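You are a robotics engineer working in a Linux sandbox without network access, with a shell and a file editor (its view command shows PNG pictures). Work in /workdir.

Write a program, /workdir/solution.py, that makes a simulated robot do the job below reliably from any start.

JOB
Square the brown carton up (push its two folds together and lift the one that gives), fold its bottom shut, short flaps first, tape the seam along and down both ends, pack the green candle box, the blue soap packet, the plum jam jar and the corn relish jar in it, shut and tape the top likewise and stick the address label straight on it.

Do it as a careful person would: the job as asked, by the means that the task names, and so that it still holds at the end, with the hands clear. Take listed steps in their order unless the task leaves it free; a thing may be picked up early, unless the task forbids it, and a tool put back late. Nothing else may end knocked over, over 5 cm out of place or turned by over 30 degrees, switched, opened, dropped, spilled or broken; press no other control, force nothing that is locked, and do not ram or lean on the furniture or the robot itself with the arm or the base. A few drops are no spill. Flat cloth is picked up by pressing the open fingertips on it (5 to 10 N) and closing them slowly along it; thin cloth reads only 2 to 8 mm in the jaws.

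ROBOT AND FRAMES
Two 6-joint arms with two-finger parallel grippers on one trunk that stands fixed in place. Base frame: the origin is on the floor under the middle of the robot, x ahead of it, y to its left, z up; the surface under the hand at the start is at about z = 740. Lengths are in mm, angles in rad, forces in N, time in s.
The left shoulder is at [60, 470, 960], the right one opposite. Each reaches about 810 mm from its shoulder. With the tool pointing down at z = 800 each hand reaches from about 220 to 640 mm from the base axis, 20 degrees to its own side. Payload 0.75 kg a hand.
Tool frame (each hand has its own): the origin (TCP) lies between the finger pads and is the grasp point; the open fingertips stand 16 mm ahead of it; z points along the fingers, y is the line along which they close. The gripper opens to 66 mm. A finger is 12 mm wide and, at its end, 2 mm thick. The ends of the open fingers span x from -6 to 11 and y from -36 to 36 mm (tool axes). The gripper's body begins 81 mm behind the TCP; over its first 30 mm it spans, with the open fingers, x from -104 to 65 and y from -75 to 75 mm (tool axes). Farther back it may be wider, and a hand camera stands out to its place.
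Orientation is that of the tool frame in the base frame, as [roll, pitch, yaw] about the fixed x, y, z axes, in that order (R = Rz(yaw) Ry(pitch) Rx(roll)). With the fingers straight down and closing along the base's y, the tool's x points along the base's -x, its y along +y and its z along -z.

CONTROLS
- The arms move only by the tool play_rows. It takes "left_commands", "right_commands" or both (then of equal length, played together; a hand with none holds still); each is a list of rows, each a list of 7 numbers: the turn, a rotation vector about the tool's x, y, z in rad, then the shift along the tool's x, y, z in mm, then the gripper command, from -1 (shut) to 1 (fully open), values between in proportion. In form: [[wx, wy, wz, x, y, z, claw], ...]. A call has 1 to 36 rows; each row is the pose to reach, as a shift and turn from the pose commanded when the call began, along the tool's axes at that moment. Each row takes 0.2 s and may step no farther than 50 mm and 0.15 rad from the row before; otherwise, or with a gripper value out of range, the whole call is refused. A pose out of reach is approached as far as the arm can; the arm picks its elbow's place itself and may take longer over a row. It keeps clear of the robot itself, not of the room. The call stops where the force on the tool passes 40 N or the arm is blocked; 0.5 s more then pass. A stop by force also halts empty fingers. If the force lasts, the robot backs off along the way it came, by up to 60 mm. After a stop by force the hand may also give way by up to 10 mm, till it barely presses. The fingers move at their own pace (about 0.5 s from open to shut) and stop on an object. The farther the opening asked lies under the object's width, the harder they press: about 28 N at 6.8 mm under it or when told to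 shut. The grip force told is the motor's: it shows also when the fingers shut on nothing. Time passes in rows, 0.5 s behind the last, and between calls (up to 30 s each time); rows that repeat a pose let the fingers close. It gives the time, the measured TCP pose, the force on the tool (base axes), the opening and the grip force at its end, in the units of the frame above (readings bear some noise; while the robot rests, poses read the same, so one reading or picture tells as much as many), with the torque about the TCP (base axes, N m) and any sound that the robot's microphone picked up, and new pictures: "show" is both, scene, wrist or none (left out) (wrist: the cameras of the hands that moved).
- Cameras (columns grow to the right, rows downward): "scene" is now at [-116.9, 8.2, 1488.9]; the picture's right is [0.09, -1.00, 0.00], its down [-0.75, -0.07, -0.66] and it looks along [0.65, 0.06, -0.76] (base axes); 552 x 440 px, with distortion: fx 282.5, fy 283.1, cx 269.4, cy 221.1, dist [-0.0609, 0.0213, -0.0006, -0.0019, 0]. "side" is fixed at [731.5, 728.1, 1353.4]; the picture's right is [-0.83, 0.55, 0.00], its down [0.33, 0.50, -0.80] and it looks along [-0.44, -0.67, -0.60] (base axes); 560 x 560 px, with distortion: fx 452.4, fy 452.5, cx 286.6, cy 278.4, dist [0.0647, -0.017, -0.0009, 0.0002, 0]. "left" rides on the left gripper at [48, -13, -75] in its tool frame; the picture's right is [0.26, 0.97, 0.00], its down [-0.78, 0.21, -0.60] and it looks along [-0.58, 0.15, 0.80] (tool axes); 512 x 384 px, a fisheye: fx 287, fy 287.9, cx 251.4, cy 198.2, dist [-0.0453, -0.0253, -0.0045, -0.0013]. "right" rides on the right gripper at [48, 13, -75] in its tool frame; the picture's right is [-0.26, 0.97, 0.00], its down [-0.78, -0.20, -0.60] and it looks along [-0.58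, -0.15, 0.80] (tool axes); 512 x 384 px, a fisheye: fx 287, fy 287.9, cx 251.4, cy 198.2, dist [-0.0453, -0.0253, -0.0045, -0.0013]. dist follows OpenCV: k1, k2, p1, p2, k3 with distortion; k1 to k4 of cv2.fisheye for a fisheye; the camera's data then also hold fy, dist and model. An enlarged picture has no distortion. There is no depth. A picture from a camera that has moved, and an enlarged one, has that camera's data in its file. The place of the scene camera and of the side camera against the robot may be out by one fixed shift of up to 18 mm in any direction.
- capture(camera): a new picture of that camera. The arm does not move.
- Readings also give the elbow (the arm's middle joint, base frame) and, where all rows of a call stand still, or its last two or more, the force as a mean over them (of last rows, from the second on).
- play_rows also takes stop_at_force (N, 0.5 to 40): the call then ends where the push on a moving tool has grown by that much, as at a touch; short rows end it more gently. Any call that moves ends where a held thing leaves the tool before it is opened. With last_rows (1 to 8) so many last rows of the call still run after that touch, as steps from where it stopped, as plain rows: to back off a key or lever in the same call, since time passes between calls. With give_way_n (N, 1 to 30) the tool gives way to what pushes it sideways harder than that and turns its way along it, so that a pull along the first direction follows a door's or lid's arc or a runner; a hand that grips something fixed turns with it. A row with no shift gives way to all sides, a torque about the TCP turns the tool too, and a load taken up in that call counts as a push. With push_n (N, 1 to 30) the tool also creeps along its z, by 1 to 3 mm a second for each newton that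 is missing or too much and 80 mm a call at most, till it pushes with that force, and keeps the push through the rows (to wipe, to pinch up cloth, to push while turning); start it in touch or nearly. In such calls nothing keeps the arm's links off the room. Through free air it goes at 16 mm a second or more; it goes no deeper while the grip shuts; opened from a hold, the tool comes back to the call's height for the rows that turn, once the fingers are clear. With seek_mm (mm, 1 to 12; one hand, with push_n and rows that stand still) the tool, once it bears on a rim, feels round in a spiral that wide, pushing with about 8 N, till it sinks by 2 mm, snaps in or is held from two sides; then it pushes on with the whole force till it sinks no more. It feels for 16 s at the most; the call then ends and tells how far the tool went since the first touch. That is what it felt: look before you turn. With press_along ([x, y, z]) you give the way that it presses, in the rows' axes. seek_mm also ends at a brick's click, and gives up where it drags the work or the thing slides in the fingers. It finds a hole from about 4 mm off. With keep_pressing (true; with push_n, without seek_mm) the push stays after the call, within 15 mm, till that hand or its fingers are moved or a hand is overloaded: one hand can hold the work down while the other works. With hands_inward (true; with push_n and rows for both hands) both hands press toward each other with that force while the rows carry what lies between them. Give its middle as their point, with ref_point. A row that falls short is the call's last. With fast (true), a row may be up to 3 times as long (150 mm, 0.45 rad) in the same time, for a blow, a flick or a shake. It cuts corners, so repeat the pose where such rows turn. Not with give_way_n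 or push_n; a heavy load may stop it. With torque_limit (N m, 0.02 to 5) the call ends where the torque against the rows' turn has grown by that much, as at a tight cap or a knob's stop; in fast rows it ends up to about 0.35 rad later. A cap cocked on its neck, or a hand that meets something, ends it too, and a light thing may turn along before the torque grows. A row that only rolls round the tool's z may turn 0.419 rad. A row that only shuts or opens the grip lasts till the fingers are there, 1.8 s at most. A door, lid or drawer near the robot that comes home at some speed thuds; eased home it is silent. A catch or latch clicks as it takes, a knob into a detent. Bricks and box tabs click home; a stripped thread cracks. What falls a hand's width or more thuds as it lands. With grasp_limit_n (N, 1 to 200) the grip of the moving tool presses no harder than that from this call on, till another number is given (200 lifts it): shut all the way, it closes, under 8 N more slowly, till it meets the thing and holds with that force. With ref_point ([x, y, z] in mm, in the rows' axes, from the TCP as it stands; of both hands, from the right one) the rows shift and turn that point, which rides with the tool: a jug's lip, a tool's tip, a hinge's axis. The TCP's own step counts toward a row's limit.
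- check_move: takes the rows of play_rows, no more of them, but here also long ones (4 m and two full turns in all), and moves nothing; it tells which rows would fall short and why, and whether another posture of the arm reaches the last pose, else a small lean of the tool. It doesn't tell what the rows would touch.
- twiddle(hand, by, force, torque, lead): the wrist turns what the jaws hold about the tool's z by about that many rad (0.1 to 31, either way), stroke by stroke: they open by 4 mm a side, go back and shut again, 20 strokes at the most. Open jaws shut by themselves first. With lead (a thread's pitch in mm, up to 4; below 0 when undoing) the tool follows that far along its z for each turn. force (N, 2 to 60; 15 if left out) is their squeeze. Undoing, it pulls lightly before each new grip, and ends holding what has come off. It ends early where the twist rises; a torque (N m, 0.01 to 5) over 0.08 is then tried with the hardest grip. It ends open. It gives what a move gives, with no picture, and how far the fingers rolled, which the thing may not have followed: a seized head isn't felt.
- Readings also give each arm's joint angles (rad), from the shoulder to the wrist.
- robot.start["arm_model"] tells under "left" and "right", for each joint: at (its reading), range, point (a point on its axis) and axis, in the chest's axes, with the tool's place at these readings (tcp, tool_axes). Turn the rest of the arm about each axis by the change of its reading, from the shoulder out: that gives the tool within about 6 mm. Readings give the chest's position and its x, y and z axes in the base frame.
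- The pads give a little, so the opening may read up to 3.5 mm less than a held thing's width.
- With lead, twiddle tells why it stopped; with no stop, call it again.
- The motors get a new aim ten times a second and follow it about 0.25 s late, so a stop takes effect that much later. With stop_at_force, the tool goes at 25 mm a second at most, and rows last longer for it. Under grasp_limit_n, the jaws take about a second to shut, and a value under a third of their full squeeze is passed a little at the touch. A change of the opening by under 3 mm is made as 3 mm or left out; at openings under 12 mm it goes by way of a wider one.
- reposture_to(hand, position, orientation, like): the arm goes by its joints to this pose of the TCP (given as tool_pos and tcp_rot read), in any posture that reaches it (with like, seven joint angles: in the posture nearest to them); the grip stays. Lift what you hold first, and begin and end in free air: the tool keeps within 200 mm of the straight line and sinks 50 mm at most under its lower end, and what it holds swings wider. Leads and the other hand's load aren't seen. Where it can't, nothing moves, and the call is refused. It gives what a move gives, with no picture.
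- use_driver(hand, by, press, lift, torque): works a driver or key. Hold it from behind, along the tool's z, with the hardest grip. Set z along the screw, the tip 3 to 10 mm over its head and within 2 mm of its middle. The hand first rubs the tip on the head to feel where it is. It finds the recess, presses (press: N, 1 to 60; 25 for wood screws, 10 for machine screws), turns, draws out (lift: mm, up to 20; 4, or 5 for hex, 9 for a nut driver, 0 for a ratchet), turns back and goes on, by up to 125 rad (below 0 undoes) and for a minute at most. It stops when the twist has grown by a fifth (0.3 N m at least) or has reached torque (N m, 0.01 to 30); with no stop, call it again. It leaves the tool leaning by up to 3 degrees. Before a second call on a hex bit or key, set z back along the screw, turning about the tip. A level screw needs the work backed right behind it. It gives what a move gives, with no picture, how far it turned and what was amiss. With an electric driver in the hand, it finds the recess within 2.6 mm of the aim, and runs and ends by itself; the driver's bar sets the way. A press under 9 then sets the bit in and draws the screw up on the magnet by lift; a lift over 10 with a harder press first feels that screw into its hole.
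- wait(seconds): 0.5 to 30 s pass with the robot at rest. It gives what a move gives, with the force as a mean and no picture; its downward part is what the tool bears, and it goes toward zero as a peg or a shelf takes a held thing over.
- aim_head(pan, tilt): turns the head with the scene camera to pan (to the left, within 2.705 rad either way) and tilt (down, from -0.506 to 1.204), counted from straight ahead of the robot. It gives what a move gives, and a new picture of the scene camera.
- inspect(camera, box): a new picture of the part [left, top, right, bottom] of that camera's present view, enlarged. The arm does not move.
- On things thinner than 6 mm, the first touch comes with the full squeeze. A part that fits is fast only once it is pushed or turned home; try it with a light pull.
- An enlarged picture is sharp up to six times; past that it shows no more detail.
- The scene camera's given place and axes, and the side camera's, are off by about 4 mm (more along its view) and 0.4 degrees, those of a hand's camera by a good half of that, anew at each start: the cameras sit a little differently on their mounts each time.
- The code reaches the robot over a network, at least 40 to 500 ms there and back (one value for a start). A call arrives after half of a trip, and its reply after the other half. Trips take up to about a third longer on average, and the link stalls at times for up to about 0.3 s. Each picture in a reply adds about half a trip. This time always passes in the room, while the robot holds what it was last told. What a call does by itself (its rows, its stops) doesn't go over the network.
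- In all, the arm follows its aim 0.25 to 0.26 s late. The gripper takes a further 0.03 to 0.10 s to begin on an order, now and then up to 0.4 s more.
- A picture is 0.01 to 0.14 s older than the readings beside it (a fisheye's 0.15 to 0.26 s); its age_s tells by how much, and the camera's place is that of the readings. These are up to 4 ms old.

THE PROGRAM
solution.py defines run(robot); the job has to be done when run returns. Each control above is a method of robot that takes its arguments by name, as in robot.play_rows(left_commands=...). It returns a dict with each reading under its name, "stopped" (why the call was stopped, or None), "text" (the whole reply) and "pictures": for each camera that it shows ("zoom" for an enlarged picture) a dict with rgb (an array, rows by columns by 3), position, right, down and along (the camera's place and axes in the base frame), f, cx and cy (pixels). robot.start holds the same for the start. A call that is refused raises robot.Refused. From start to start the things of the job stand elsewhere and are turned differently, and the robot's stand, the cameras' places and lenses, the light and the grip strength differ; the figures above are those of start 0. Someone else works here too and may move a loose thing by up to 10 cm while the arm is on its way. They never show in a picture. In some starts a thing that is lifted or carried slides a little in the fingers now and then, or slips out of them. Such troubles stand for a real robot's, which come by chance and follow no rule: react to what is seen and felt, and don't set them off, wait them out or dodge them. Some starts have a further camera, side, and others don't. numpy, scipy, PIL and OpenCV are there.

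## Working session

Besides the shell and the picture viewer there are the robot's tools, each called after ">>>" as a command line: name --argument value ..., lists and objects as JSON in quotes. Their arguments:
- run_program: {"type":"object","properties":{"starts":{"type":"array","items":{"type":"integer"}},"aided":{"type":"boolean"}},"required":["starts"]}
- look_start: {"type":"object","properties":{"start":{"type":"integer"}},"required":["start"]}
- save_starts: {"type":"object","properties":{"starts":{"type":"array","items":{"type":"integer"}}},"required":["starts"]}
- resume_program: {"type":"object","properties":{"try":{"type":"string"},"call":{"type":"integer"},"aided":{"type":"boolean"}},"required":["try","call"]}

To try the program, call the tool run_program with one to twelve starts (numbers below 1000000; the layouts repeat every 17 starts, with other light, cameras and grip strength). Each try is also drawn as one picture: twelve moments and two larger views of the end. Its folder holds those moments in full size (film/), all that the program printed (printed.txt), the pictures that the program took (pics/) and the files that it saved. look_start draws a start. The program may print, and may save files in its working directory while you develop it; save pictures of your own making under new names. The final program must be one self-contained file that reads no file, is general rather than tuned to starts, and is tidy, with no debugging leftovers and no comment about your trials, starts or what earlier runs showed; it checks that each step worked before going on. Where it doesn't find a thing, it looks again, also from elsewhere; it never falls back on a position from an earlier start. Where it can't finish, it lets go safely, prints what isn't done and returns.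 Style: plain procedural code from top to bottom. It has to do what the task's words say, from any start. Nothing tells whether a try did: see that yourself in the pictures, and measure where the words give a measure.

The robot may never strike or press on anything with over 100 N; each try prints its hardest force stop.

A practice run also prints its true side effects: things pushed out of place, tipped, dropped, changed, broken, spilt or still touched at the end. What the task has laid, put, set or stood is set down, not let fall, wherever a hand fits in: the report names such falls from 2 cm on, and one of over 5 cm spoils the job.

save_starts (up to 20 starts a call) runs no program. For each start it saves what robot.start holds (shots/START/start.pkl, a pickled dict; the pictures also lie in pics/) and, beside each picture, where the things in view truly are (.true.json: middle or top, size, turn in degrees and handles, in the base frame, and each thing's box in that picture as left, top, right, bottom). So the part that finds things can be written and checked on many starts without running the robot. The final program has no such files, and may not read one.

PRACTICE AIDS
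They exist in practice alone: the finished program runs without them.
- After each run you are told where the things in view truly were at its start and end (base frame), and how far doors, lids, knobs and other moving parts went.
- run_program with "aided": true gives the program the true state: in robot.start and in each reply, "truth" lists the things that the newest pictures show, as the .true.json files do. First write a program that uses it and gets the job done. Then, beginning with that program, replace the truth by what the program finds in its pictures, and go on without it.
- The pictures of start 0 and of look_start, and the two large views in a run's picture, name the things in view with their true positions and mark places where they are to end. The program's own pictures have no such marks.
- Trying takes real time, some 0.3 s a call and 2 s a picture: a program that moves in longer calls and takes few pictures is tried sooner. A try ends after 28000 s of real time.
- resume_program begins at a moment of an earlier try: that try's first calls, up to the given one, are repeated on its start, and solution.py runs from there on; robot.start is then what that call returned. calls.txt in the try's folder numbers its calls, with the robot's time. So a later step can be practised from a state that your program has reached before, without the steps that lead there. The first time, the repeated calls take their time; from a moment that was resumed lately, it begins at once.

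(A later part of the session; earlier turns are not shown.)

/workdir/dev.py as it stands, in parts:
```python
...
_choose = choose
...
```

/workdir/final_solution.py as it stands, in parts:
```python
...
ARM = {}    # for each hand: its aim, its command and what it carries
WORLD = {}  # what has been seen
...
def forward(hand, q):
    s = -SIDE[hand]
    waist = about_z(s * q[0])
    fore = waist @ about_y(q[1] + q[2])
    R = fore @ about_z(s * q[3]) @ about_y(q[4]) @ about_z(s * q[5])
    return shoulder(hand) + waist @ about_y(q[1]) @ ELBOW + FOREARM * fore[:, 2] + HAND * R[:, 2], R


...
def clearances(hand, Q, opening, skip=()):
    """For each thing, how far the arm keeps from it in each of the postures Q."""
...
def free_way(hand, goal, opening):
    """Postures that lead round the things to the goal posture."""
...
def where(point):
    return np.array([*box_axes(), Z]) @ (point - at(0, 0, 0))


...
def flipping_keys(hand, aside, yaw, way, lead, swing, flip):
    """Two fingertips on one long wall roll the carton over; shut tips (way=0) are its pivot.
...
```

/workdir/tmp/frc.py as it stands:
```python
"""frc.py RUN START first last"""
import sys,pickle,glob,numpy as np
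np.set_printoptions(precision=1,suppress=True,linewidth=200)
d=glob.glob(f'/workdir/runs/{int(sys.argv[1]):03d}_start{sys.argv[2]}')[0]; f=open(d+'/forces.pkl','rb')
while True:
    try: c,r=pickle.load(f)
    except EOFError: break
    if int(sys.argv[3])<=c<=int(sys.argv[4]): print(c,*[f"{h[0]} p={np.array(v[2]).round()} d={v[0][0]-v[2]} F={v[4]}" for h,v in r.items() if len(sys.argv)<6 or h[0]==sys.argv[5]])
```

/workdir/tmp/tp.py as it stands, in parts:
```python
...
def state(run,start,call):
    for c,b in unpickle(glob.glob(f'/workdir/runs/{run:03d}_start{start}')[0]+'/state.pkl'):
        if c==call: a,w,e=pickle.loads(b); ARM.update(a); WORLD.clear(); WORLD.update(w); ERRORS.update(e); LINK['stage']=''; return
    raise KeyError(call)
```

```bash
cd /workdir && cat work4.py && cat dry.py && cat mk.py && cat tmp/lg.sh
```

```text
# ------------------------------------------------------ the top and the label

LABEL_PLACE = -39.0  # across the carton


def far_flap_keys(azimuth, lean, flip):
    """The shut left fingers fold the far flap and hold it on their own side of the seam."""
    R = slanting(azimuth, lean, flip)
    keys = [tips_at(on_short_flap(1, b, r, fold), R, 0)
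            for fold, b, r in ((0, 0, 66), (25, 0, 62), (45, 5, 58), (70, 18, 56), (90, 28, 55), (102, 28, 55))]
    return [shifted(keys[0], 25 * box_axes()[0] + 8 * Z), *keys, shifted(keys[-1], 110 * Z + 10 * box_axes()[1])]


def shut_top():
    """The goods lie under the far flap, so that one is held until the back flap covers it."""
    keys = approach({'left': lambda: [far_flap_keys(azimuth, lean, flip) for azimuth in (215, 235)
                                      for lean in (35, 28) for flip in (1, -1)],
                     'right': lambda: [creasing_keys(-1, 0, 170, roll, flip)
                                       for roll in (0, 10, -10, -20) for flip in (1, -1)]}, look_at_carton)
    half = len(keys['right']) // 2 + 1
    play({h: k[1:7] for h, k in keys.items()}, step=6)
    set_box(folds=[-40, 95, -40, 92])
    note('short flaps'); peek()
    move('right', *keys['right'][7:half], step=6)
    move('right', *keys['right'][half:], step=10)
    back = approach({'right': lambda: [back_flap_keys(-45)]}, look_at_carton, ('carton',))['right']
    move('right', *back[1:-5], step=7)
    set_box(folds=[-40, 90, 88, 92])
    note('back flap'); peek()
    move('left', keys['left'][-1], step=15)
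    front = approach({'left': lambda: front_flap_options(-45)}, look_at_carton)['left']
    move('left', *front[1:], step=7)
    hold_seam(back[-5:])


def label_key(centre, yaw, slant, flip, tilt, opening):
    """The key that has the flat label by the right corner of its free end."""
    right, ahead = heading(yaw), heading(yaw + 90)
    R = axes((ahead * sind(slant) - right * cosd(slant)) * cosd(tilt) - Z * sind(tilt), flip * Z)
    return tips_at(centre - 43 * ahead + 16 * right, R, opening)


def labelling_keys(slant, tilt, flip):
    centre, yaw = WORLD['things']['address label']
    pinch, ahead = label_key(centre, yaw, slant, flip, tilt, 36), heading(yaw + 90)
    there = label_key(at(0, LABEL_PLACE, 0), yaw_of(WORLD['box']['u']) - 90, slant, flip, 4, 0)
    return [shifted(pinch, -45 * pinch[1][:, 2] * [1, 1, 0] - 15 * ahead), pinch, shifted(pinch, 10 * Z - 10 * ahead, 0),
            shifted(pinch, 40 * Z - 20 * ahead, 0), shifted(pinch, 130 * Z - 20 * ahead, 0),
            shifted(there, 110 * Z), shifted(there, 75 * Z), shifted(there, 10 * Z)]


def pressing_options(places, opening):
    return [[shifted(key, up * Z) for key in (tips_at(at(*place), R, opening) for place in places) for up in (25, 0, 25)]
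            for R in (slanting(-90, lean, flip) for lean in (15, 25, 35) for flip in (1, -1))]


def label_slip(centre, yaw):
    """See how the label, which droops from the fingers, is shifted and turned from where it should be."""
    def model(x):
        ends = np.cumsum([-57 * Y, *[28.5 * turn(X, -share * x[3]) @ Y for share in (0, 0.7, 1.1, 1.25)]], 0)
        strips = np.array([[end + 38 * s * X for end in ends[i:i + 2] for s in (1, -1)] for i in range(4)])
        return list(centre + [x[0], x[1], 0] + strips @ (turn(Z, yaw + x[2]) @ turn(Y, x[4])).T)

    picture = zoom(centre, 140)
    x, _, match = fit(picture, evidence(picture, like_paper(picture)), model, [0, 0, 0, 24, -4], [8, 8, 8, 6, 2],
                      (40, 30, 20, 12, 8, 5, 4, 4))
    log('   label in hand', x, round(match, 2))
    if match < 0.3:
        raise Trouble('the label is not in the fingers')
    return np.append(x[:2] - np.clip(x[:2], -5, 5), 0), x[2]


def check_label():
    picture, yaw = look_at_carton(), yaw_of(WORLD['box']['u']) - 90
    up = (RIM['upright'] + 2 - TABLE - LOOKS['address label'][1]) * Z
    x, match, _ = locate(picture, 2 * like_paper(picture) - 1, lambda x: [thing_parts('address label', x)[0] + up],
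                         [(*at(0, LABEL_PLACE, 0)[:2], yaw + more) for more in (0, -15, 15)], [30, 30, 15], 40)
    log('   label on top', where(np.r_[x[:2], 0])[:2], round(x[2] - yaw, 1), round(match, 2))
    if match < 0.5 or abs(x[2] - yaw) > 8:
        raise Trouble('the label is not straight on the carton')


def stick_label():
    """The right hand lays the label down from its far end on; the left one holds it and presses it on."""
    park('left')
    keys = approach({'right': lambda: [labelling_keys(slant, tilt, flip) for tilt in (10, 22)
                                       for slant in (25, 10, 40) for flip in (1, -1)]},
                    lambda: look_at('address label'), ('carton', 'arm', 'feeder'))['right']
    planned, yaw = at(0, LABEL_PLACE, 0), yaw_of(WORLD['box']['u'])
    move('right', keys[1], step=10)
    settle('right'); see_label('at')
    jaws('right', 0); note('shut')
    move('right', *keys[2:5], step=10)
    move('right', *keys[5:7], step=16)
    settle('right'); see_label('over')
    shift, twist = label_slip(planned + 75 * Z, yaw - 90)
    look_at_carton()
    u, n = box_axes()
    R = turn(Z, yaw_of(u) - yaw - twist)
    laid = at(0, LABEL_PLACE, 0) + R @ (keys[7][0] - planned - shift), R @ keys[7][1], 0
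    move('right', *[shifted(laid, (up - 10) * Z + up**2 / 170 * u) for up in (70, 55, 40, 25, 10)], step=6); see_label('up 10')
    places = [(a, LABEL_PLACE + b, 0) for a, b in ((28, 10), (-28, 10), (-28, -20), (28, -20))]
    press = approach({'left': lambda: pressing_options(places, 27)}, look_at_carton, ('carton',))['left']
    move('left', press[1], step=8)
    bear('left', 7); see_label('held')
    move('right', shifted(aim('right'), 8 * Z, 16), shifted(aim('right'), 8 * Z, 16))
    withdraw('right', 60, step=8); see_label('gone')
    park('right')
    for i in range(2, len(press) - 1, 3):
        ease('left')
        move('left', *press[i:i + 3], step=10)
        bear('left', 8)
    ease('left')
    withdraw('left', 80)
    park('left'); see_label('end')
    check_label()
"""Kinematics-only stand-in: dry.py [-v] START... (all stages)"""
import sys,pickle,json,glob,time,numpy as np
from scipy.spatial.transform import Rotation as Rot
import core as K, mk
class Fake:
    class Refused(Exception): pass
    def __init__(s,n):
        s.start=pickle.load(open(f'shots/{n}/start.pkl','rb')); T={}
        for f in glob.glob(f'shots/{n}/pics/*.true.json'):
            for t in json.load(open(f))['things']: T[t['name']]=t
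        if 'red tape gun' not in T:
            c,y={4:((480,370),-82),9:((640,330),-82),13:((610,450),-82),14:((560,390),-60),16:((570,470),-82)}[n]
            T['red tape gun']={'name':'red tape gun','centre':[*c,769],'size':[307,125,58],'yaw':y}
        s.start['truth']=list(T.values()); s.r=dict(s.start); s.calls=0; s.pics=0
        s.cmd={h:(np.array(s.r[h+'_tool_pos']),Rot.from_euler('xyz',s.r[h+'_tcp_rot']).as_matrix()) for h in K.HANDS}
        s.q={h:np.delete(np.array(s.r[h+'_joint angles']),2) for h in K.HANDS}; s.qc={h:s.q[h].copy() for h in K.HANDS}
    def out(s,dt=0.1):
        s.calls+=1; s.r=dict(s.r); s.r['time']=round(s.r['time']+dt,1); s.r['stopped']=None; s.r['text']=''; return s.r
    def play_rows(s,**kw):
        r=s.out(0)
        for h in K.HANDS:
            rows=kw.get(h+'_commands')
            if not rows: continue
            assert len(rows)<=36
            p0,R0=s.cmd[h]
            for row in rows:
                p=p0+R0@row[3:6]; R=R0@Rot.from_rotvec(row[:3]).as_matrix(); q=K.inverse(h,p,R,s.qc[h])
                if q is None: print('DRY: out of reach',s.M['LINK']['stage'],h,p); continue
                if np.abs(q-s.qc[h]).max()>0.7: print('DRY: jump',s.M['LINK']['stage'],h,p,(q-s.qc[h]).round(2).tolist())
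                s.qc[h]=q; w,sag=K.softness(q); s.q[h]=np.clip(s.q[h],q+sag-w,q+sag+w)
            s.cmd[h]=(p,R); pm,Rm=K.forward(h,s.q[h])
            r[h+'_tool_pos']=pm.tolist(); r[h+'_tcp_rot']=Rot.from_matrix(Rm).as_euler('xyz').tolist()
            r[h+'_joint angles']=np.insert(s.q[h],2,0).tolist(); r[h+'_finger_gap']=max(33*(1+rows[-1][6]),s.width(h)); n=len(rows)
        r['time']=round(r['time']+0.2*n+0.6,1)
        return r
    def width(s,h): return s.M['LINK'].get('dry width') if h=='left' and s.M['LINK'].get('dry width') else 2.5
    def wait(s,seconds): return s.out(seconds)
    def capture(s,camera): return s.out()
    def inspect(s,camera,box): return s.out()
    def aim_head(s,pan,tilt): return s.out()
LEAF=[[f+96,e-210,0] for f,e in zip([640,670,660,670,545,572,560,590,730,730,680,620,610,740,700,570,690],[220,230,170,130,170,230,90,160,130,110,50,170,240,160,120,150,230])]
def one(n):
    import io,contextlib
    buf=io.StringIO()
    with contextlib.redirect_stdout(buf):
        t=time.time(); R=Fake(n); M={'DRY':True,'VERBOSE':'-v' in sys.argv,'TRUE_LEAFLET':'-l' in sys.argv}; exec(compile(mk.source(f'\nSTAGES={mk.ALL!r}\n'),'sol','exec'),M); R.M=M
        def feel(ds,reach,**kw): M['play']({h:[M['shifted'](M['aim'](h),(18 if h=='right' and len(ds)>1 else 10)*d)] for h,d in ds.items()}); return True
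        def survey():
            W=M['WORLD']; W.update(blocks={},things={}); M['park'](*K.HANDS); T={t['name']:t for t in R.start['truth']}; t=T['brown carton']; u=-K.heading(t['yaw'])
            M['set_box'](state='lying',middle=np.array(t['centre'])-85*u,u=u,wall=2.2,folds=[0]*4)
            for k in (*M['GOODS'],'red tape gun','address label'): M['set_thing'](k,[*T[k]['centre'][:2],T[k]['yaw']])
            M['set_thing']('leaflet',LEAF[n]); M['choose_station']()
        for k in ('calibrate','look_at_carton','look_at','look_at_goods','look_from_hand','look_at_held_gun','likeliest','check_label','glance'): M[k]=lambda *a,**k:None
        M['tape_lies']=M['look_at_held_gun']=lambda *a:True
        M['label_slip']=lambda *k:(np.zeros(3),0)
        def grip(name,options,width,*a,g=M['grip']): M['LINK']['dry width']=width; return g(name,options,width,*a)
        def let_go(o,g=M['let_go']): M['LINK']['dry width']=0; return g(o)
        def attempt(step,*a): M['WORLD']['doubts']=[]; return step(*a)
        M.update(grip=grip,let_go=let_go,attempt=attempt)
        M['survey']=survey; exec(open('dry_more.py').read(),M)
        M['feel']=feel; M['squeeze']=lambda:12; M['press_folds']=lambda f:None; M['span']=lambda c=iter(range(0,-1000,-10)):next(c); M['bear']=lambda *a:None; M['run'](R)
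    return f"--- {n}: {R.calls} calls {R.r['time']} s, cpu {time.time()-t:.0f} "+' '.join(f'{k}({v})' for k,v in M['LINK'].get('warn',{}).items() if v)+"\n"+buf.getvalue()
if __name__=='__main__':
    from multiprocessing import Pool
    starts=[int(a) for a in sys.argv[1:] if a[0]!='-'] or range(17)
    with Pool(2) as P:
        for s in P.imap(one,starts): print(s,end='')
"""mk.py FIRST LAST [TRY_FOLDER] : solution.py for the stages FIRST..LAST (resumed at FIRST from that try)"""
import sys,pickle,base64,glob,re,os
ALL=[l.strip() for l in open('stages.txt') if l.strip()]
def source(extra=''):
    return ''.join(open(f).read() for f in ['core.py','model.py','sight.py','look1.py']+sorted(glob.glob('work?.py'))+['dev.py'])+(open('exp.py').read() if os.path.exists('exp.py') else '')+extra
if __name__=='__main__':
    a,b=sys.argv[1:3]; stages=ALL[ALL.index(a):ALL.index(b)+1] if b in ALL else b.split(";")
    extra=f'\nSTAGES={stages!r}\n'
    if len(sys.argv)>3:
        d=glob.glob(f'runs/{int(sys.argv[3]):03d}_start'+(sys.argv[4] if len(sys.argv)>4 else '*'))[0]; marks=[l for l in open(d+'/log.txt') if '=====' in l]
        line=[l for l in marks if l.split('===== ')[1].strip()==a] or [marks[-1]]
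        call=int(line[0][1:].split()[0]); f=open(d+'/state.pkl','rb')
        while True:
            s=pickle.load(f)
            if s[0]==call: break
        extra+=f'CALLS={call}\nSAVED={base64.b64encode(s[1])!r}\n'; print('resume',os.path.basename(d),'call',call,line[0].strip())
    open('solution.py','w').write(source(extra))
#!/bin/bash
# lg.sh RUN START [FROM_STAGE] [WIDTH]
f=$(ls -d /workdir/runs/$(printf %03d $1)_start$2*|head -1)/log.txt
sed -n "/===== ${3:-survey}/,\$p" $f | grep -v option | sed 's/np.float64//g; s/array//g; s/  */ /g; s/\[ /[/g; s/ [a-z][a-z]f=-\?0\b//g; s/z=\[740.0, 74[34].0\]//' | cut -c1-${4:-170}
```

```bash
cd /workdir && cat dev.py && cat model.py
```

```text
# ================= development harness (never in the final program) =================
import pickle, base64, traceback
np.set_printoptions(precision=1, suppress=True, linewidth=200)
DRY = globals().get('DRY', False)
def wrap(degrees, period=360):
    return (degrees + period / 2) % period - period / 2


def log(*a):
    if DRY:
        if 'option' in str(a[0]): print(*a)
    else:
        with open('log.txt', 'a') as f: print(f"[{LINK.get('calls',0)} {LINK['reply']['time']}]", *a, file=f)
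def save_state():
    if DRY: return
    with open('state.pkl', 'ab') as f: pickle.dump((LINK['calls'], pickle.dumps((ARM, {**WORLD, 'casts': CASTS}, ERRORS))), f)
class Counting:
    def __init__(s, robot): s._r = robot
    def __getattr__(s, n):
        f = getattr(s._r, n)
        if n in ('start', 'Refused'): return f
        def call(**kw):
            r = f(**kw); LINK['calls'] += 1
            if r.get('pictures'): LINK['last_truth'] = r.get('truth', [])
            x = [l[:170] for l in r['text'].split('\n') if l.startswith(('stopped', 'heard')) or 'leant' in l or 'out of reach' in l]
            if x: log('!!', x)
            if n == 'play_rows' and not DRY:
                with open('forces.pkl', 'ab') as g: pickle.dump((LINK['calls'], {h: (ARM[h]['command'], r[h + '_joint angles'], r[h + '_tool_pos'], r[h + '_tcp_rot'], r[h + '_contact_force'], r[h + '_wrist_torque']) for h in HANDS}), g)
            if r.get('pictures') and not DRY:
                with open('truth.pkl', 'ab') as g: pickle.dump((LINK['calls'], LINK.get('stage'), r.get('truth', []), {h: (joints(h), gap(h), reading(h)) for h in HANDS}, {**WORLD.get('box', {}), 'errors': dict(ERRORS), 'hold': WORLD.get('hold'), 'things': dict(WORLD.get('things', {}))}), g)
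            return r
        return call
def note(tag):
    if DRY: return
    log(tag, *[f"{h[0]}: e={pose(h)[0]-aim(h)[0]} F={np.array(LINK['reply'][h+'_contact_force']).round()} gap={gap(h):.0f}" for h in HANDS])
_choose = choose
def choose(hand, options, skip=('carton', 'arm'), held=False):
    i, q = _choose(hand, options, skip, held); keys = options[i]; Q = trace(hand, keys, q)
    c = clearances(hand, Q, max(k[2] for k in keys), skip); c = {n: round(v.min()) for n, v in c.items() if v.min() < (5 if DRY else 15) and (n != 'table' or (LINK['stage'] == 'turn_over' and v.min() < -3)) and (n!='stand' or v.min()<-12)}
    m = min(map(joint_margin, Q)); b = np.abs(Q[:, 4]).min()
    e = Q[:,2].min()-CRANK
    if DRY and not globals().get('VERBOSE'):
        w = {**{n.split()[-2 if ' ' in n else 0]: v for n, v in c.items() if v < 0}, **({'m': round(m, 2)} if m < 0.08 else {}), **({'q4': round(b, 2)} if b < 0.12 else {}), **({'el': round(e, 2)} if e < 0.25 else {})}
        LINK.setdefault('warn', {})[LINK['stage'] + ':' + hand[0] + (str(len(WORLD['blocks'])) + '+' * (ARM[hand]['load'] is not None) if 'pack' in LINK['stage'] else '')] = ','.join(f'{k}={v}' for k, v in w.items())
    else: log(f"   {LINK.get('stage')} {hand} option {i}/{len(options)} margin {m:.2f} q4 {b:.2f} elbow {e:.2f}", c)
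    return i, q
def true_carton():
    T = {t['name']: t for t in LINK.get('last_truth', [])}
    if 'brown carton' not in T: return None
    t = T['brown carton']; state = WORLD['box']['state']
    s = ' '.join(''.join(w[0] for w in n.split()[2:]) + f"={v['now']:.0f}" for n, v in sorted(T.items()) if n.startswith('brown carton') and 'flap' in n and abs(v['now']) > 1.5 and (state != 'upright' or 'top' in n or abs(v['now'] - 90) > 3))
    ws = [abs(k - T['brown carton ' + w + ' wall']['now']) for w, k in (('left', 0), ('right', 0), ('back', 180)) if 'brown carton ' + w + ' wall' in T]
    wall = ws[0] if ws else WORLD['box']['wall']; u = -heading(t['yaw']); c = np.array(t['centre'])
    if state == 'upright': u, wall = -u, 180 - wall
    m = c - 85 * cosd(wall) * u if t['tilt'] < 45 else c - 86.7 * (u * cosd(wall) + np.cross(Z, u) * sind(wall))
    return m, u, wall, (f"tilt={t['tilt']} z={t['foot_top_z'][0]:.0f} " if t['tilt'] not in (0, 90) or round(t['foot_top_z'][0]) not in (740, 741, 742, 825, 826) else '') + s
def saw_carton(x, match):
    t = true_carton()
    log(f"look {x[:2].round()} yaw {x[3]:.0f} wall {x[4]:.0f} m {match:.2f}", *(['err', np.r_[x[:2] - t[0][:2], wrap(x[3] - yaw_of(t[1])), x[4] - t[2]].round(), t[3]] if t else []))
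def saw_thing(name, x, match):
    t = {t['name']: t for t in LINK.get('last_truth', [])}.get(name)
    log(f"   saw {name.split()[-2:][0]} {x.round()} m {match:.2f}", *(['err', np.r_[x[:2] - t['centre'][:2], 0 if 'jar' in name else wrap(x[2] - t['yaw'], 180)].round()] if t else []))
def saw_held(x, match, held):
    t = {t['name']: t for t in LINK.get('last_truth', [])}.get('red tape gun'); p, R = pose('left'); P = lambda v: p + R @ (x[:3] + held @ (v - GRIP)); M = np.array([*box_axes(), Z])
    if t: ec, eh = M @ (P(np.zeros(3)) - t['centre']), M @ (P(np.array([-93.3, -17.2, 0])) - t['handles'][0])
    log(f'   held {x.round()} m {match:.2f} roller', where(P(ROLLER)).round(), *(['err c', ec.round(), 'h', eh.round()] if t else []))
def side_zoom(P, half):
    pic = WORLD.get('side')
    if pic is None: return zoom(P, half)
    c = project(pic, P); w = half * pic['f'] / np.linalg.norm(P - pic['position'])
    try: LINK['robot'].inspect(camera='side', box=[int(max(0, c[0] - w)), int(max(0, c[1] - w)), int(min(559, c[0] + w)), int(min(559, c[1] + w))])
    except LINK['robot'].Refused: LINK['calls'] += 0
def peek(side=False):
    if DRY: return
    (side_zoom if side else zoom)(WORLD['blocks']['carton'][0], 290); t = true_carton()
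    if t: log(f'   true {t[0][:2].round()} yaw {yaw_of(t[1]):.0f} wall {t[2]:.0f}', t[3])
def run(robot):
    LINK['calls'] = globals().get('CALLS', 0); connect(Counting(robot)); WORLD.update(blocks={}, things={}, held=None, taped=None, doubts=[])
    if not DRY and 'side' in robot.start.get('pictures', {}): WORLD['side'] = {k: v for k, v in develop(robot.start, 'side').items() if k in ('position', 'f', 'middle', 'axes')}
    if 'SAVED' in globals():
        a, w, e = pickle.loads(base64.b64decode(SAVED)); ARM.update(a); WORLD.update(w); ERRORS.update(e); CASTS.update(w.get('casts', {}))
    for stage in STAGES:
        LINK['stage'] = stage
        if not DRY: log('=====', stage); save_state()
        try: eval(stage) if '(' in stage else attempt(*eval(stage.rstrip('2') + ','))
        except Trouble as e:
            print('TROUBLE in', stage, e, [f.name+':'+str(f.lineno) for f in traceback.extract_tb(e.__traceback__)[2:]]); log('TROUBLE', e); return finish()
    if not DRY: log('===== end'); save_state(); print('done', LINK['reply']['time']); finish()
def log_trouble(e):
    t = ' '.join(f.name + ':' + str(f.lineno) for f in traceback.extract_tb(e.__traceback__)[1:]); log('TROUBLE', e, t)
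    if DRY: print(t)
def _staged(name):
    f = globals()[name]
    def g(*a):
        LINK['stage'] = name
        if not DRY: log('=====', name + '()' + ' ' * (WORLD['box']['state'] == 'upright' and name not in ('shut_top', 'turn_over')) + '#' * (WORLD['box']['state'] == 'upright' and name not in ('shut_top', 'turn_over'))); save_state()
        return f(*a)
    globals()[name] = g
for _n in 'free_carton square_up stand_up fold_long_flaps shut_top take_gun tape_near_end tape_along tape_far_end put_gun_back turn_over'.split(): _staged(_n)
def finish():
    if not DRY and 'carton' in WORLD['blocks']: log('END'); peek(); peek(True)
def check(hand, keys):
    Q = trace(hand, [aim(hand), *keys], ARM[hand]['q'])
    if Q is None: return
    c = clearances(hand, Q, 22, ('carton',)); c = {n: round(v.min()) for n, v in c.items() if v.min() < 10 and (n != 'stand' or v.min() < -12)}
    m = min(map(joint_margin, Q)); b = np.abs(Q[:, 4]).min()
    if min([0,*[v + 12 * (n in ('stand', 'arm')) - 10 * (n == 'leaflet') for n, v in c.items()]]) < -6 or m < 0.1 or b < 0.15 or Q[:,2].min()-CRANK < 0.35: log(f"   {LINK.get('stage')} option: check {where(keys[-1][0]+keys[-1][1]@WORLD['hold'][0]).round()} margin {m:.2f} q4 {b:.2f} elbow {Q[:,2].min()-CRANK:.2f}", c)
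def see_roller(P=None):
    if not DRY: (zoom if P is not None and where(P)[0] < 0 else side_zoom)(pose('left')[0] + pose('left')[1] @ WORLD['hold'][0] if P is None else P, 130)
DRY_WIDTH = {'take_gun': 22}
def see_goods():
    if DRY: return
    for t in LINK['robot'].capture(camera='left').get('truth', []):
        if t['name'] in GOODS and t['name'] not in WORLD['blocks']: log('   in', t['name'], where(np.array(t['centre'])).round(), round(wrap(t['yaw'] - yaw_of(WORLD['box']['u']), 180)), t['tilt'])
def see_label(tag):
    if DRY: return
    note(tag); (side_zoom if tag in ('end', 'up 40', 'up 10') else zoom)(pose('right')[0] if tag != 'end' else at(0, 0, 0), 130); t = {t['name']: t for t in LINK['last_truth']}.get('address label')
    if t: log('   label', where(np.array(t['centre'])).round(), round(t['yaw'] - yaw_of(WORLD['box']['u'])), t['tilt'], t['foot_top_z'])


# --------------------------------------------------------------- the carton
# Carton axes: u runs along the long walls (away from the right arm), n across them
# (toward the left arm). A point (a, b, c) is counted from the middle of the upper opening.

LONG, SHORT, HIGH, FLAP, CARD = 240.0, 170.0, 101.0, 85.0, 3.5
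RIM = {'standing': TABLE + FLAP + HIGH + 1, 'upright': TABLE + HIGH + 2}
GOODS = {'green candle box': (100, 40, 40), 'blue soap packet': (70, 45, 30),
         'plum jam jar': (52, 52, 67), 'corn relish jar': (52, 52, 67)}


def box_axes():
    u = WORLD['box']['u']
    return u, np.cross(Z, u)


def set_box(**changes):
    """Note how the carton is: its state, its middle on the table, u and the walls' angle."""
    box = WORLD.setdefault('box', {})
    box.update(changes)
    box['middle'] = np.r_[box['middle'][:2], TABLE]
    u, n = box_axes()
    length = LONG + SHORT * abs(cosd(box['wall'])) + 2 * CARD
    width = SHORT * sind(box['wall']) + 2 * CARD
    if box['state'] == 'lying':
        size = np.array([length, HIGH + 2 * FLAP, width])
    else:
        folds = np.array(box['folds'])
        size = np.array([length, width - 2 * FLAP * min(0, *sind(folds)),
                         RIM[box['state']] - TABLE + FLAP * max(0, *cosd(folds))])
    WORLD['blocks']['carton'] = block(box['middle'] + Z * size[2] / 2, size, np.c_[u, n, Z])


def at(a, b, c):
    u, n = box_axes()
    return WORLD['box']['middle'] + a * u + b * n + (RIM[WORLD['box']['state']] - TABLE + c) * Z


def where(point):
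    return np.array([*box_axes(), Z]) @ (point - at(0, 0, 0))


def on_long_flap(side, a, r, fold):
    """A point on a long flap's outer face, r from its crease; side=1 is the left arm's side."""
    return at(a, side * (SHORT / 2 + 1 - r * sind(fold) + 2 * cosd(fold)),
              r * cosd(fold) + 2 * sind(fold))


def on_short_flap(end, b, r, fold):
    """A point on a short flap's outer face, r from its crease; end=1 is the far end."""
    return at(end * (LONG / 2 - r * sind(fold) + 2 * cosd(fold)), b,
              r * cosd(fold) + 2 * sind(fold) - 4)


def slanting(azimuth, lean, flip):
    """Fingers down, their tips leaning the way that is turned from u toward n by azimuth."""
    return leaning(turn(Z, azimuth) @ WORLD['box']['u'], lean, flip)
```

```bash
cd /workdir && bash tmp/lg.sh 93 39 turn_top_up 200 | head -40; echo ------; bash tmp/lg.sh 93 49 stick_label 200 | head -50
```

```text
[284 507.3] ===== turn_top_up
[284 507.3] ===== turn_over()
[286 515.4] !! ['stopped in row 31 (left hand): the force on the tool passed its limit at 62 N (the readings are from after the stop); the commanded pose is now the measured one']
[286 522.2] TROUBLE stopped in row 31 (left hand): the force on the tool passed its limit at 62 N (the readings are from after the stop); the commanded pose is now the measured one turn_top_up:2206 g:
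[294 539.0] marks [7797.]
[295 539.0] look [368. 2.] yaw 45 wall 89 m 0.89 err [-2. -2. -0. 0.] 
[296 539.0] saw tape [460. 412. -79.] m 0.74 err [2. -6. -0.]
[296 539.0] saw candle [302. 425. -57.] m 0.74 err [1. -1. 4.]
[296 539.0] saw soap [304. 311. -116.] m 0.66 err [2. 0. -5.]
[296 539.0] saw jam [205. 403. -0.] m 0.69 err [0. -2. 0.]
[296 539.0] saw relish [205. 302. -0.] m 0.78 err [-0. -3. 0.]
[296 539.0] ===== turn_over()
[298 547.4] !! ['stopped in row 31 (left hand): the force on the tool passed its limit at 61 N (the readings are from after the stop); the commanded pose is now the measured one']
[298 554.2] TROUBLE stopped in row 31 (left hand): the force on the tool passed its limit at 61 N (the readings are from after the stop); the commanded pose is now the measured one turn_top_up:2206 g:
[306 570.8] marks [7622.]
[307 570.8] look [372. -2.] yaw 45 wall 89 m 0.86 err [-2. -2. -0. 0.] 
[308 570.8] saw tape [460. 412. -79.] m 0.73 err [2. -6. -0.]
[308 570.8] saw candle [302. 425. -56.] m 0.76 err [1. -1. 5.]
[308 570.8] saw soap [304. 311. -115.] m 0.60 err [2. 0. -4.]
[308 570.8] saw jam [205. 403. -0.] m 0.69 err [0. -2. 0.]
[308 570.8] saw relish [205. 302. -0.] m 0.77 err [-0. -3. 0.]
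[308 570.8] ===== turn_over()
[310 579.2] !! ['stopped in row 31 (left hand): the force on the tool passed its limit at 61 N (the readings are from after the stop); the commanded pose is now the measured one']
[310 586.0] TROUBLE stopped in row 31 (left hand): the force on the tool passed its limit at 61 N (the readings are from after the stop); the commanded pose is now the measured one turn_top_up:2206 g:
[318 602.7] marks [7713.]
[319 602.7] look [375. -4.] yaw 45 wall 89 m 0.84 err [-2. -2. -0. 0.] 
[320 602.7] saw tape [460. 412. -79.] m 0.73 err [2. -6. -0.]
[320 602.7] saw candle [302. 425. -57.] m 0.75 err [1. -1. 4.]
[320 602.7] saw soap [304. 311. -115.] m 0.63 err [2. 0. -4.]
[320 602.7] saw jam [205. 403. -0.] m 0.69 err [0. -2. 0.]
[320 602.7] saw relish [205. 302. -0.] m 0.77 err [-0. -3. 0.]
[320 602.7] ===== turn_over()
[322 611.0] !! ['stopped in row 31 (left hand): the force on the tool passed its limit at 61 N (the readings are from after the stop); the commanded pose is now the measured one']
[322 617.8] TROUBLE stopped in row 31 (left hand): the force on the tool passed its limit at 61 N (the readings are from after the stop); the commanded pose is now the measured one turn_top_up:2206 g:
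[329 634.6] TROUBLE given up
[329 634.6] END
[330 634.6] true [380. -5.] yaw 45 wall 89 
[331 634.6] true [380. -5.] yaw 45 wall 89 
------
[567 1136.8] ===== stick_label
[569 1138.9] !! ["right hand out of reach, approached as far as the arm can: row 35 (row 35: the arm would meet the robot's body; short by 24.0 mm and 0.105 rad)"]
[570 1146.9] saw address [405. -342. -126.] m 0.87 err [4. 1. -0.]
[571 1146.9] !! ["right hand out of reach, approached as far as the arm can: row 1 (row 1: the arm would meet the robot's body; short by 29.0 mm and 0.122 rad)"]
[572 1148.5] saw address [405. -342. -126.] m 0.84 err [4. 1. -0.]
[573 1148.5] !! ["right hand out of reach, approached as far as the arm can: row 1 (row 1: the arm would meet the robot's body; short by 27.0 mm and 0.122 rad)"]
[574 1150.0] saw address [405. -342. -126.] m 0.84 err [4. 1. -0.]
[575 1150.0] !! ["right hand out of reach, approached as far as the arm can: row 1 (row 1: the arm would meet the robot's body; short by 27.0 mm and 0.122 rad)"]
[576 1151.5] saw address [405. -342. -126.] m 0.84 err [4. 1. -0.]
[576 1151.5] TROUBLE the work does not stay put stick_label:2087 approach:534
[577 1151.5] !! ["right hand out of reach, approached as far as the arm can: row 1 (row 1: the arm would meet the robot's body; short by 13.0 mm and 0.0 rad)"]
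[582 1164.9] marks [5629.]
[583 1164.9] look [373. 0.] yaw 30 wall 91 m 0.94 err [7. 2. -1. 3.] 
[584 1164.9] saw tape [587. 375. -80.] m 0.73
[586 1167.5] !! ["right hand out of reach, approached as far as the arm can: row 32 (row 32: the arm would meet the robot's body; short by 7.0 mm and 0.035 rad)"]
[587 1175.0] saw address [405. -342. -126.] m 0.87 err [4. 1. -0.]
[588 1175.0] !! ["right hand out of reach, approached as far as the arm can: row 1 (row 1: the arm would meet the robot's body; short by 21.0 mm and 0.087 rad)"]
[589 1176.5] saw address [405. -342. -126.] m 0.87 err [4. 1. -0.]
[590 1176.5] !! ["right hand out of reach, approached as far as the arm can: row 1 (row 1: the arm would meet the robot's body; short by 21.0 mm and 0.087 rad)"]
[591 1178.0] saw address [405. -342. -126.] m 0.87 err [4. 1. -0.]
[592 1178.0] !! ["right hand out of reach, approached as far as the arm can: row 1 (row 1: the arm would meet the robot's body; short by 21.0 mm and 0.087 rad)"]
[593 1179.6] saw address [405. -342. -126.] m 0.87 err [4. 1. -0.]
[593 1179.6] TROUBLE the work does not stay put stick_label:2087 approach:534
[594 1179.6] !! ["right hand out of reach, approached as far as the arm can: row 1 (row 1: the arm would meet the robot's body; short by 12.0 mm and 0.0 rad)"]
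[599 1192.9] marks [5634.]
[600 1192.9] look [373. 0.] yaw 31 wall 92 m 0.95 err [7. 2. -0. 3.] 
[601 1192.9] saw tape [587. 375. -80.] m 0.73
[603 1195.5] !! ["right hand out of reach, approached as far as the arm can: row 32 (row 32: the arm would meet the robot's body; short by 7.0 mm and 0.035 rad)"]
[604 1202.9] saw address [405. -342. -126.] m 0.88 err [4. 1. -0.]
[605 1202.9] !! ["right hand out of reach, approached as far as the arm can: row 1 (row 1: the arm would meet the robot's body; short by 19.0 mm and 0.087 rad)"]
[606 1204.4] saw address [405. -342. -126.] m 0.88 err [4. 1. -0.]
[607 1204.4] !! ["right hand out of reach, approached as far as the arm can: row 1 (row 1: the arm would meet the robot's body; short by 18.0 mm and 0.087 rad)"]
[608 1205.9] saw address [405. -342. -126.] m 0.88 err [4. 1. -0.]
[609 1205.9] !! ["right hand out of reach, approached as far as the arm can: row 1 (row 1: the arm would meet the robot's body; short by 19.0 mm and 0.087 rad)"]
[610 1207.4] saw address [405. -342. -126.] m 0.88 err [4. 1. -0.]
[610 1207.4] TROUBLE the work does not stay put stick_label:2087 approach:534
[611 1207.4] !! ["right hand out of reach, approached as far as the arm can: row 1 (row 1: the arm would meet the robot's body; short by 11.0 mm and 0.0 rad)"]
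[616 1220.7] marks [5645.]
[617 1220.7] look [373. 0.] yaw 31 wall 91 m 0.93 err [7. 2. -0. 3.] 
[618 1220.7] saw tape [587. 375. -80.] m 0.72
[620 1223.3] !! ["right hand out of reach, approached as far as the arm can: row 32 (row 32: the arm would meet the robot's body; short by 12.0 mm and 0.052 rad)"]
[621 1230.7] saw address [405. -342. -126.] m 0.88 err [4. 1. -0.]
[622 1230.7] !! ["right hand out of reach, approached as far as the arm can: row 1 (row 1: the arm would meet the robot's body; short by 20.0 mm and 0.087 rad)"]
[623 1232.4] saw address [405. -342. -126.] m 0.88 err [4. 1. -0.]
[624 1232.4] !! ["right hand out of reach, approached as far as the arm can: row 1 (row 1: the arm would meet the robot's body; short by 19.0 mm and 0.087 rad)"]
[625 1233.9] saw address [405. -342. -126.] m 0.88 err [4. 1. -0.]
[626 1233.9] !! ["right hand out of reach, approached as far as the arm can: row 1 (row 1: the arm would meet the robot's body; short by 21.0 mm and 0.087 rad)"]
[627 1235.4] saw address [405. -342. -126.] m 0.88 err [4. 1. -0.]
[627 1235.4] TROUBLE the work does not stay put stick_label:2087 approach:534
[628 1235.4] !! ["right hand out of reach, approached as far as the arm can: row 1 (row 1: the arm would meet the robot's body; short by 11.0 mm and 0.0 rad)"]
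```

```bash
cd /workdir && export OMP_NUM_THREADS=1; grep -n "option" runs/093_start39/log.txt | sed -n '/284 507/,$p' | head -5; cat tmp/jq.py; python3 tmp/jq.py 93 39 283 290; python3 tmp/frc.py 93 39 283 290; sed -n 284,290p runs/093_start39/calls.txt | cut -c1-200; grep -n "option" runs/093_start49/log.txt | tail -3
```

```text
184:[284 507.3]    option (0, 24)
185:[284 507.3]    turn_over left option 0/2 margin 0.57 q4 0.90 elbow 2.17 {}
196:[296 539.0]    option (0, 24)
197:[296 539.0]    turn_over left option 0/2 margin 0.57 q4 0.90 elbow 2.17 {}
208:[308 570.8]    option (0, 24)
"""jq.py RUN START first last [hand]: commanded vs read joints"""
import sys,pickle,glob,numpy as np; sys.path.insert(0,'/workdir')
import core as K
np.set_printoptions(precision=2,suppress=True,linewidth=200)
d=glob.glob(f'/workdir/runs/{int(sys.argv[1]):03d}_start{sys.argv[2]}')[0]; f=open(d+'/forces.pkl','rb'); h='right' if sys.argv[5:]==['r'] else 'left'
while True:
    try: c,r=pickle.load(f)
    except EOFError: break
    if int(sys.argv[3])<=c<=int(sys.argv[4]):
        v=r[h]; q=np.delete(v[1],2); qc=K.inverse(h,*v[0],q)
        print(c,'p',np.array(v[2]).round().astype(int),'q',q,'dq',None if qc is None else (1000*(qc-q)).round().astype(int),'F',np.round(v[4]).astype(int),'r',round(np.linalg.norm((v[2]-K.HAND*v[0][1][:,2]-K.shoulder(h))[:2])))
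285 p [ 524  282 1177] q [ 0.39 -0.15  2.    0.02 -0.25 -0.04] dq [  0  -5  -2 -15   0  22] F [2 0 2] r 301
286 p [311  92 933] q [ 1.16  0.41  2.43  0.42 -1.34 -0.12] dq [ 87 112  75  45 117  41] F [-1  2  1] r 266
287 p [311  92 933] q [ 1.16  0.41  2.43  0.42 -1.34 -0.12] dq [ 0  0 -1  0  0  2] F [-2  2  2] r 264
288 p [311  92 933] q [ 1.16  0.41  2.43  0.42 -1.34 -0.12] dq [ 0  0 -1  0  0  2] F [-2  1  1] r 264
289 p [292 112 929] q [ 1.21  0.4   2.52  0.48 -1.41 -0.11] dq [  7 -24  17  -4 -10   9] F [ 2 -3 -4] r 238
290 p [290 112 979] q [ 1.22  0.18  2.53  0.51 -1.23 -0.21] dq [  2 -24  -2  -7  -1   4] F [-1  1 -4] r 237
285 l p=[ 524.  282. 1177.] d=[-1.  -0.2  4. ] F=[1.5, -0.1, 2.4] r p=[ 309. -542. 1086.] d=[-1.8  1.  11.9] F=[1.7, 0.8, -3.1]
286 l p=[311.  92. 933.] d=[-40.7  16.3 -90.2] F=[-1.0, 1.5, 1.2] r p=[ 308. -542. 1086.] d=[-1.1  0.9 12. ] F=[-0.9, 0.4, -1.6]
287 l p=[311.  92. 933.] d=[-0.1  0.   0. ] F=[-2.2, 1.9, 2.0] r p=[ 312. -543. 1105.] d=[ 0.3  0.6 13.4] F=[-3.9, 1.7, -3.9]
288 l p=[311.  92. 933.] d=[-0.1  0.   0. ] F=[-1.6, 1.2, 1.3] r p=[ 314. -545. 1156.] d=[-1.3  2.7 13.1] F=[-3.3, 2.1, -4.2]
289 l p=[292. 112. 929.] d=[-4.5  2.1  7.7] F=[1.5, -2.9, -4.3] r p=[ 314. -545. 1156.] d=[-1.3  2.8 12.3] F=[-3.3, 1.2, -4.5]
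290 l p=[290. 112. 979.] d=[-1.6 -1.6 11.2] F=[-0.7, 0.9, -3.7] r p=[ 314. -545. 1156.] d=[-1.3  2.8 12.2] F=[-3.4, 1.8, -3.8]
284 507.7 s inspect
285 515.4 s play_rows
286 522.2 s play_rows
287 523.4 s play_rows
288 524.9 s play_rows
289 526.1 s play_rows
290 527.5 s play_rows
395:[621 1230.7]    stick_label right option 8/12 margin 0.18 q4 0.74 elbow 1.52 {}
398:[623 1232.4]    stick_label right option 8/12 margin 0.18 q4 0.74 elbow 1.52 {}
401:[625 1233.9]    stick_label right option 8/12 margin 0.18 q4 0.74 elbow 1.52 {}
```

```bash
cd /workdir && ls runs/093_start39 runs/093_start39/film; cat tmp/pic.py; cat tmp/tp.py
```

```text
runs/093_start39:
calls.txt
film
film.png
forces.pkl
log.txt
pics
printed.txt
solution.py
state.pkl
truth.pkl

runs/093_start39/film:
00_0s.png
01_26s.png
02_48s.png
03_84s.png
04_110s.png
05_140s.png
06_177s.png
07_225s.png
08_292s.png
09_414s.png
10_515s.png
11_635s.png
"""pic.py RUN START COLS SCALE call... : montage of the zooms taken at those calls"""
import sys,glob; sys.path.insert(0,'/workdir/tmp'); from mont import mont
def files(run,start,calls):
    d=glob.glob(f'/workdir/runs/{int(run):03d}_start{start}')[0]; L=[l.split() for l in open(d+'/calls.txt')]
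    cs=[int(l[0]) for l in L if l[3] in('inspect','capture','aim_head')]; fs=[f for f in sorted(glob.glob(d+'/pics/*.png')) if '/000_' not in f]
    m=dict(zip(cs[::-1],fs[::-1])); return [m[min(m,key=lambda k:abs(k-int(c)))] for c in calls]
if __name__=='__main__': mont(files(sys.argv[1],sys.argv[2],sys.argv[5:]),int(sys.argv[3]),'/workdir/tmp/m.png',float(sys.argv[4]))
"""offline: pictures of a run with the program's state at that time"""
import sys; sys.path.insert(0,'/workdir'); sys.path.insert(0,'/workdir/tmp')
import mk,glob,json,pickle,numpy as np,cv2
from pic import files
exec(compile(mk.source(),'sol','exec'))
def log(*a): print(*a)
def unpickle(f):
    f=open(f,'rb')
    while True:
        try: yield pickle.load(f)
        except EOFError: return
def shots(run,start):
    S=list(_shots(run,start)); CASTS.clear()
    for x in S[:18]:
        cam=files(run,start,[x[0]])[0].split('_')[-1][:-4]
        if cam not in CASTS: x[4]()
    return S
def _shots(run,start):
    d=glob.glob(f'/workdir/runs/{run:03d}_start{start}')[0]
    for call,stage,truth,arms,box in unpickle(d+'/truth.pkl'):
        def get(call=call,box=box):
            f=files(run,start,[call])[0]; raw=json.load(open(f[:-3]+'json')); raw['rgb']=cv2.imread(f)[...,::-1].copy()
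            from vis import load
            cam=f.split('_')[-1][:-4]; p=develop({'pictures':{cam:load(f) if 'position' not in raw else raw}},cam); WORLD.update(blocks={},things=dict(box['things']),box=dict(box)); ERRORS.update(box['errors'])
            return moved(p,p['position'],ERRORS['scene']) if 'zoom' in f else p
        yield call,stage,{t['name']:t for t in truth},box,get
def state(run,start,call):
    for c,b in unpickle(glob.glob(f'/workdir/runs/{run:03d}_start{start}')[0]+'/state.pkl'):
        if c==call: a,w,e=pickle.loads(b); ARM.update(a); WORLD.clear(); WORLD.update(w); ERRORS.update(e); LINK['stage']=''; return
    raise KeyError(call)
```

```bash
cd /workdir && export OMP_NUM_THREADS=1; cat > tmp/t1.py <<'E'
exec(open('/workdir/tmp/tp.py').read())
state(93,39,284)
print(WORLD['box'],WORLD['station'])
opts=[flipping_keys('left',0,24,0,0,0,f) for f in (1,-1)]
i,q=_choose('left',opts)
print(ARM['left']['q'],q)
p=free_way('left',q,66)
c=clearances('left',p,66)
for k,x in enumerate(p):
    n=min(c,key=lambda n:c[n][k]); print(k,np.round(x,2).tolist(),forward('left',x)[0].round(),where(forward('left',x)[0]).round(),n,round(c[n][k]))
E
python3 tmp/t1.py
```

```text
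{'state': 'standing', 'middle': array([368.7,   3.1, 740. ]), 'u': array([0.7, 0.7, 0. ]), 'wall': np.float64(88.7530623126664), 'folds': [88, 92, 88, 92]} [365.   5. 740.]
[-0.3 -0.3  1.8 -0.   1.7 -0. ] [ 1.3  0.5  2.5  0.5 -1.2 -0.1]
0 [-0.24, -0.36, 1.8, -0.05, 1.65, 0.06] [ 308.  541. 1101.] [335. 426. 174.] stand 228
1 [-0.23, -0.4, 1.8, -0.09, 1.63, 0.12] [ 305.  545. 1113.] [335. 431. 186.] stand 227
2 [-0.21, -0.43, 1.79, -0.14, 1.62, 0.18] [ 302.  549. 1125.] [336. 436. 198.] stand 226
3 [-0.19, -0.47, 1.79, -0.19, 1.61, 0.24] [ 298.  553. 1138.] [336. 442. 211.] stand 224
4 [-0.17, -0.5, 1.78, -0.23, 1.6, 0.3] [ 294.  557. 1151.] [335. 448. 224.] stand 223
5 [-0.14, -0.49, 1.79, -0.22, 1.53, 0.28] [ 311.  550. 1146.] [343. 431. 219.] stand 223
6 [-0.12, -0.47, 1.8, -0.21, 1.46, 0.27] [ 328.  542. 1142.] [350. 413. 215.] stand 224
7 [-0.09, -0.46, 1.81, -0.19, 1.4, 0.25] [ 345.  533. 1138.] [355. 395. 211.] stand 225
8 [-0.06, -0.44, 1.82, -0.18, 1.33, 0.24] [ 361.  523. 1134.] [359. 376. 207.] stand 225
9 [-0.03, -0.42, 1.83, -0.17, 1.26, 0.22] [ 376.  512. 1131.] [362. 358. 204.] stand 226
10 [-0.0, -0.41, 1.84, -0.16, 1.19, 0.21] [ 391.  500. 1127.] [364. 339. 200.] stand 227
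11 [0.03, -0.39, 1.85, -0.15, 1.13, 0.19] [ 404.  487. 1124.] [365. 320. 197.] stand 227
12 [0.05, -0.37, 1.86, -0.13, 1.06, 0.18] [ 417.  474. 1121.] [365. 302. 194.] stand 228
13 [0.08, -0.36, 1.87, -0.12, 0.99, 0.16] [ 429.  460. 1118.] [363. 283. 191.] stand 228
14 [0.11, -0.34, 1.88, -0.11, 0.92, 0.15] [ 440.  445. 1115.] [361. 265. 188.] stand 228
15 [0.14, -0.32, 1.9, -0.1, 0.86, 0.13] [ 450.  430. 1113.] [357. 248. 186.] stand 229
16 [0.17, -0.31, 1.91, -0.08, 0.79, 0.12] [ 459.  415. 1111.] [353. 230. 184.] stand 229
17 [0.2, -0.29, 1.92, -0.07, 0.72, 0.1] [ 467.  399. 1109.] [348. 213. 182.] stand 229
18 [0.22, -0.28, 1.93, -0.06, 0.65, 0.09] [ 474.  383. 1107.] [342. 197. 180.] stand 229
19 [0.25, -0.26, 1.94, -0.05, 0.59, 0.08] [ 480.  367. 1106.] [335. 181. 179.] stand 230
20 [0.28, -0.24, 1.95, -0.04, 0.52, 0.06] [ 485.  351. 1104.] [327. 166. 177.] stand 230
21 [0.31, -0.23, 1.96, -0.02, 0.45, 0.05] [ 490.  335. 1103.] [319. 152. 176.] carton 229
22 [0.34, -0.21, 1.97, -0.01, 0.38, 0.03] [ 493.  319. 1102.] [310. 138. 175.] carton 220
23 [0.37, -0.19, 1.98, 0.0, 0.32, 0.02] [ 495.  303. 1101.] [301. 125. 174.] carton 211
24 [0.39, -0.18, 1.99, 0.01, 0.25, 0.0] [ 497.  288. 1100.] [291. 113. 173.] carton 203
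25 [0.39, -0.18, 1.99, 0.01, 0.19, 0.0] [ 502.  286. 1111.] [293. 108. 184.] carton 211
26 [0.39, -0.18, 1.99, 0.01, 0.12, 0.0] [ 507.  284. 1123.] [295. 104. 196.] carton 219
27 [0.39, -0.18, 1.99, 0.01, 0.06, 0.0] [ 510.  283. 1135.] [297. 100. 208.] carton 227
28 [0.39, -0.18, 1.99, 0.01, -0.06, 0.0] [ 516.  281. 1159.] [300.  95. 232.] stand 230
29 [0.39, -0.18, 1.99, 0.01, -0.12, 0.0] [ 518.  280. 1171.] [301.  93. 244.] stand 230
30 [0.39, -0.18, 1.99, 0.01, -0.19, 0.0] [ 519.  280. 1184.] [301.  92. 257.] stand 230
31 [0.39, -0.18, 1.99, 0.01, -0.25, 0.0] [ 519.  280. 1196.] [302.  92. 269.] stand 230
32 [0.42, -0.16, 2.0, 0.03, -0.32, -0.01] [ 517.  267. 1196.] [290.  84. 269.] stand 230
33 [0.45, -0.14, 2.01, 0.04, -0.38, -0.03] [ 513.  254. 1196.] [279.  78. 269.] stand 230
34 [0.48, -0.13, 2.02, 0.05, -0.45, -0.04] [ 509.  242. 1196.] [267.  72. 269.] carton 228
35 [0.51, -0.11, 2.03, 0.06, -0.52, -0.06] [ 504.  230. 1196.] [256.  67. 269.] carton 220
36 [0.54, -0.09, 2.04, 0.08, -0.59, -0.07] [ 499.  219. 1196.] [244.  63. 269.] carton 212
37 [0.57, -0.08, 2.05, 0.09, -0.65, -0.09] [ 493.  208. 1196.] [232.  60. 269.] carton 205
38 [0.59, -0.06, 2.06, 0.1, -0.72, -0.1] [ 486.  199. 1195.] [221.  57. 268.] carton 198
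39 [0.62, -0.04, 2.07, 0.11, -0.79, -0.12] [ 479.  189. 1195.] [209.  56. 268.] carton 191
40 [0.65, -0.03, 2.08, 0.13, -0.86, -0.13] [ 471.  181. 1194.] [198.  55. 267.] carton 185
41 [0.68, -0.01, 2.09, 0.14, -0.92, -0.15] [ 463.  173. 1193.] [186.  55. 266.] carton 180
42 [0.71, 0.01, 2.1, 0.15, -0.99, -0.16] [ 454.  166. 1192.] [175.  56. 265.] carton 174
43 [0.74, 0.02, 2.11, 0.16, -1.06, -0.18] [ 445.  159. 1191.] [164.  58. 264.] carton 170
44 [0.77, 0.04, 2.12, 0.17, -1.13, -0.19] [ 435.  153. 1190.] [153.  60. 263.] carton 165
45 [0.79, 0.06, 2.13, 0.19, -1.19, -0.2] [ 425.  148. 1188.] [142.  63. 261.] carton 162
46 [0.82, 0.07, 2.14, 0.2, -1.26, -0.22] [ 415.  143. 1187.] [131.  67. 260.] carton 159
47 [0.85, 0.09, 2.16, 0.21, -1.33, -0.23] [ 404.  139. 1185.] [121.  72. 258.] carton 156
48 [0.88, 0.1, 2.17, 0.22, -1.4, -0.25] [ 393.  136. 1183.] [111.  77. 256.] carton 153
49 [0.91, 0.12, 2.18, 0.24, -1.46, -0.26] [ 382.  133. 1182.] [101.  83. 255.] carton 151
50 [0.94, 0.14, 2.19, 0.25, -1.53, -0.28] [ 370.  131. 1179.] [ 91.  90. 252.] carton 148
51 [0.99, 0.2, 2.24, 0.29, -1.48, -0.24] [ 365.  109. 1124.] [ 71.  78. 197.] carton 99
52 [1.04, 0.26, 2.29, 0.33, -1.43, -0.21] [ 353.   93. 1068.] [ 52.  75. 141.] carton 55
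53 [1.1, 0.32, 2.34, 0.36, -1.38, -0.17] [ 337.   84. 1011.] [34. 80. 84.] carton 37
54 [1.15, 0.38, 2.39, 0.4, -1.33, -0.14] [317.  82. 957.] [19. 92. 30.] carton 12
55 [1.2, 0.44, 2.44, 0.44, -1.28, -0.1] [295.  88. 904.] [  7. 112. -23.] carton 7
56 [1.26, 0.51, 2.49, 0.48, -1.23, -0.07] [272. 102. 855.] [  0. 138. -72.] stand 0
```

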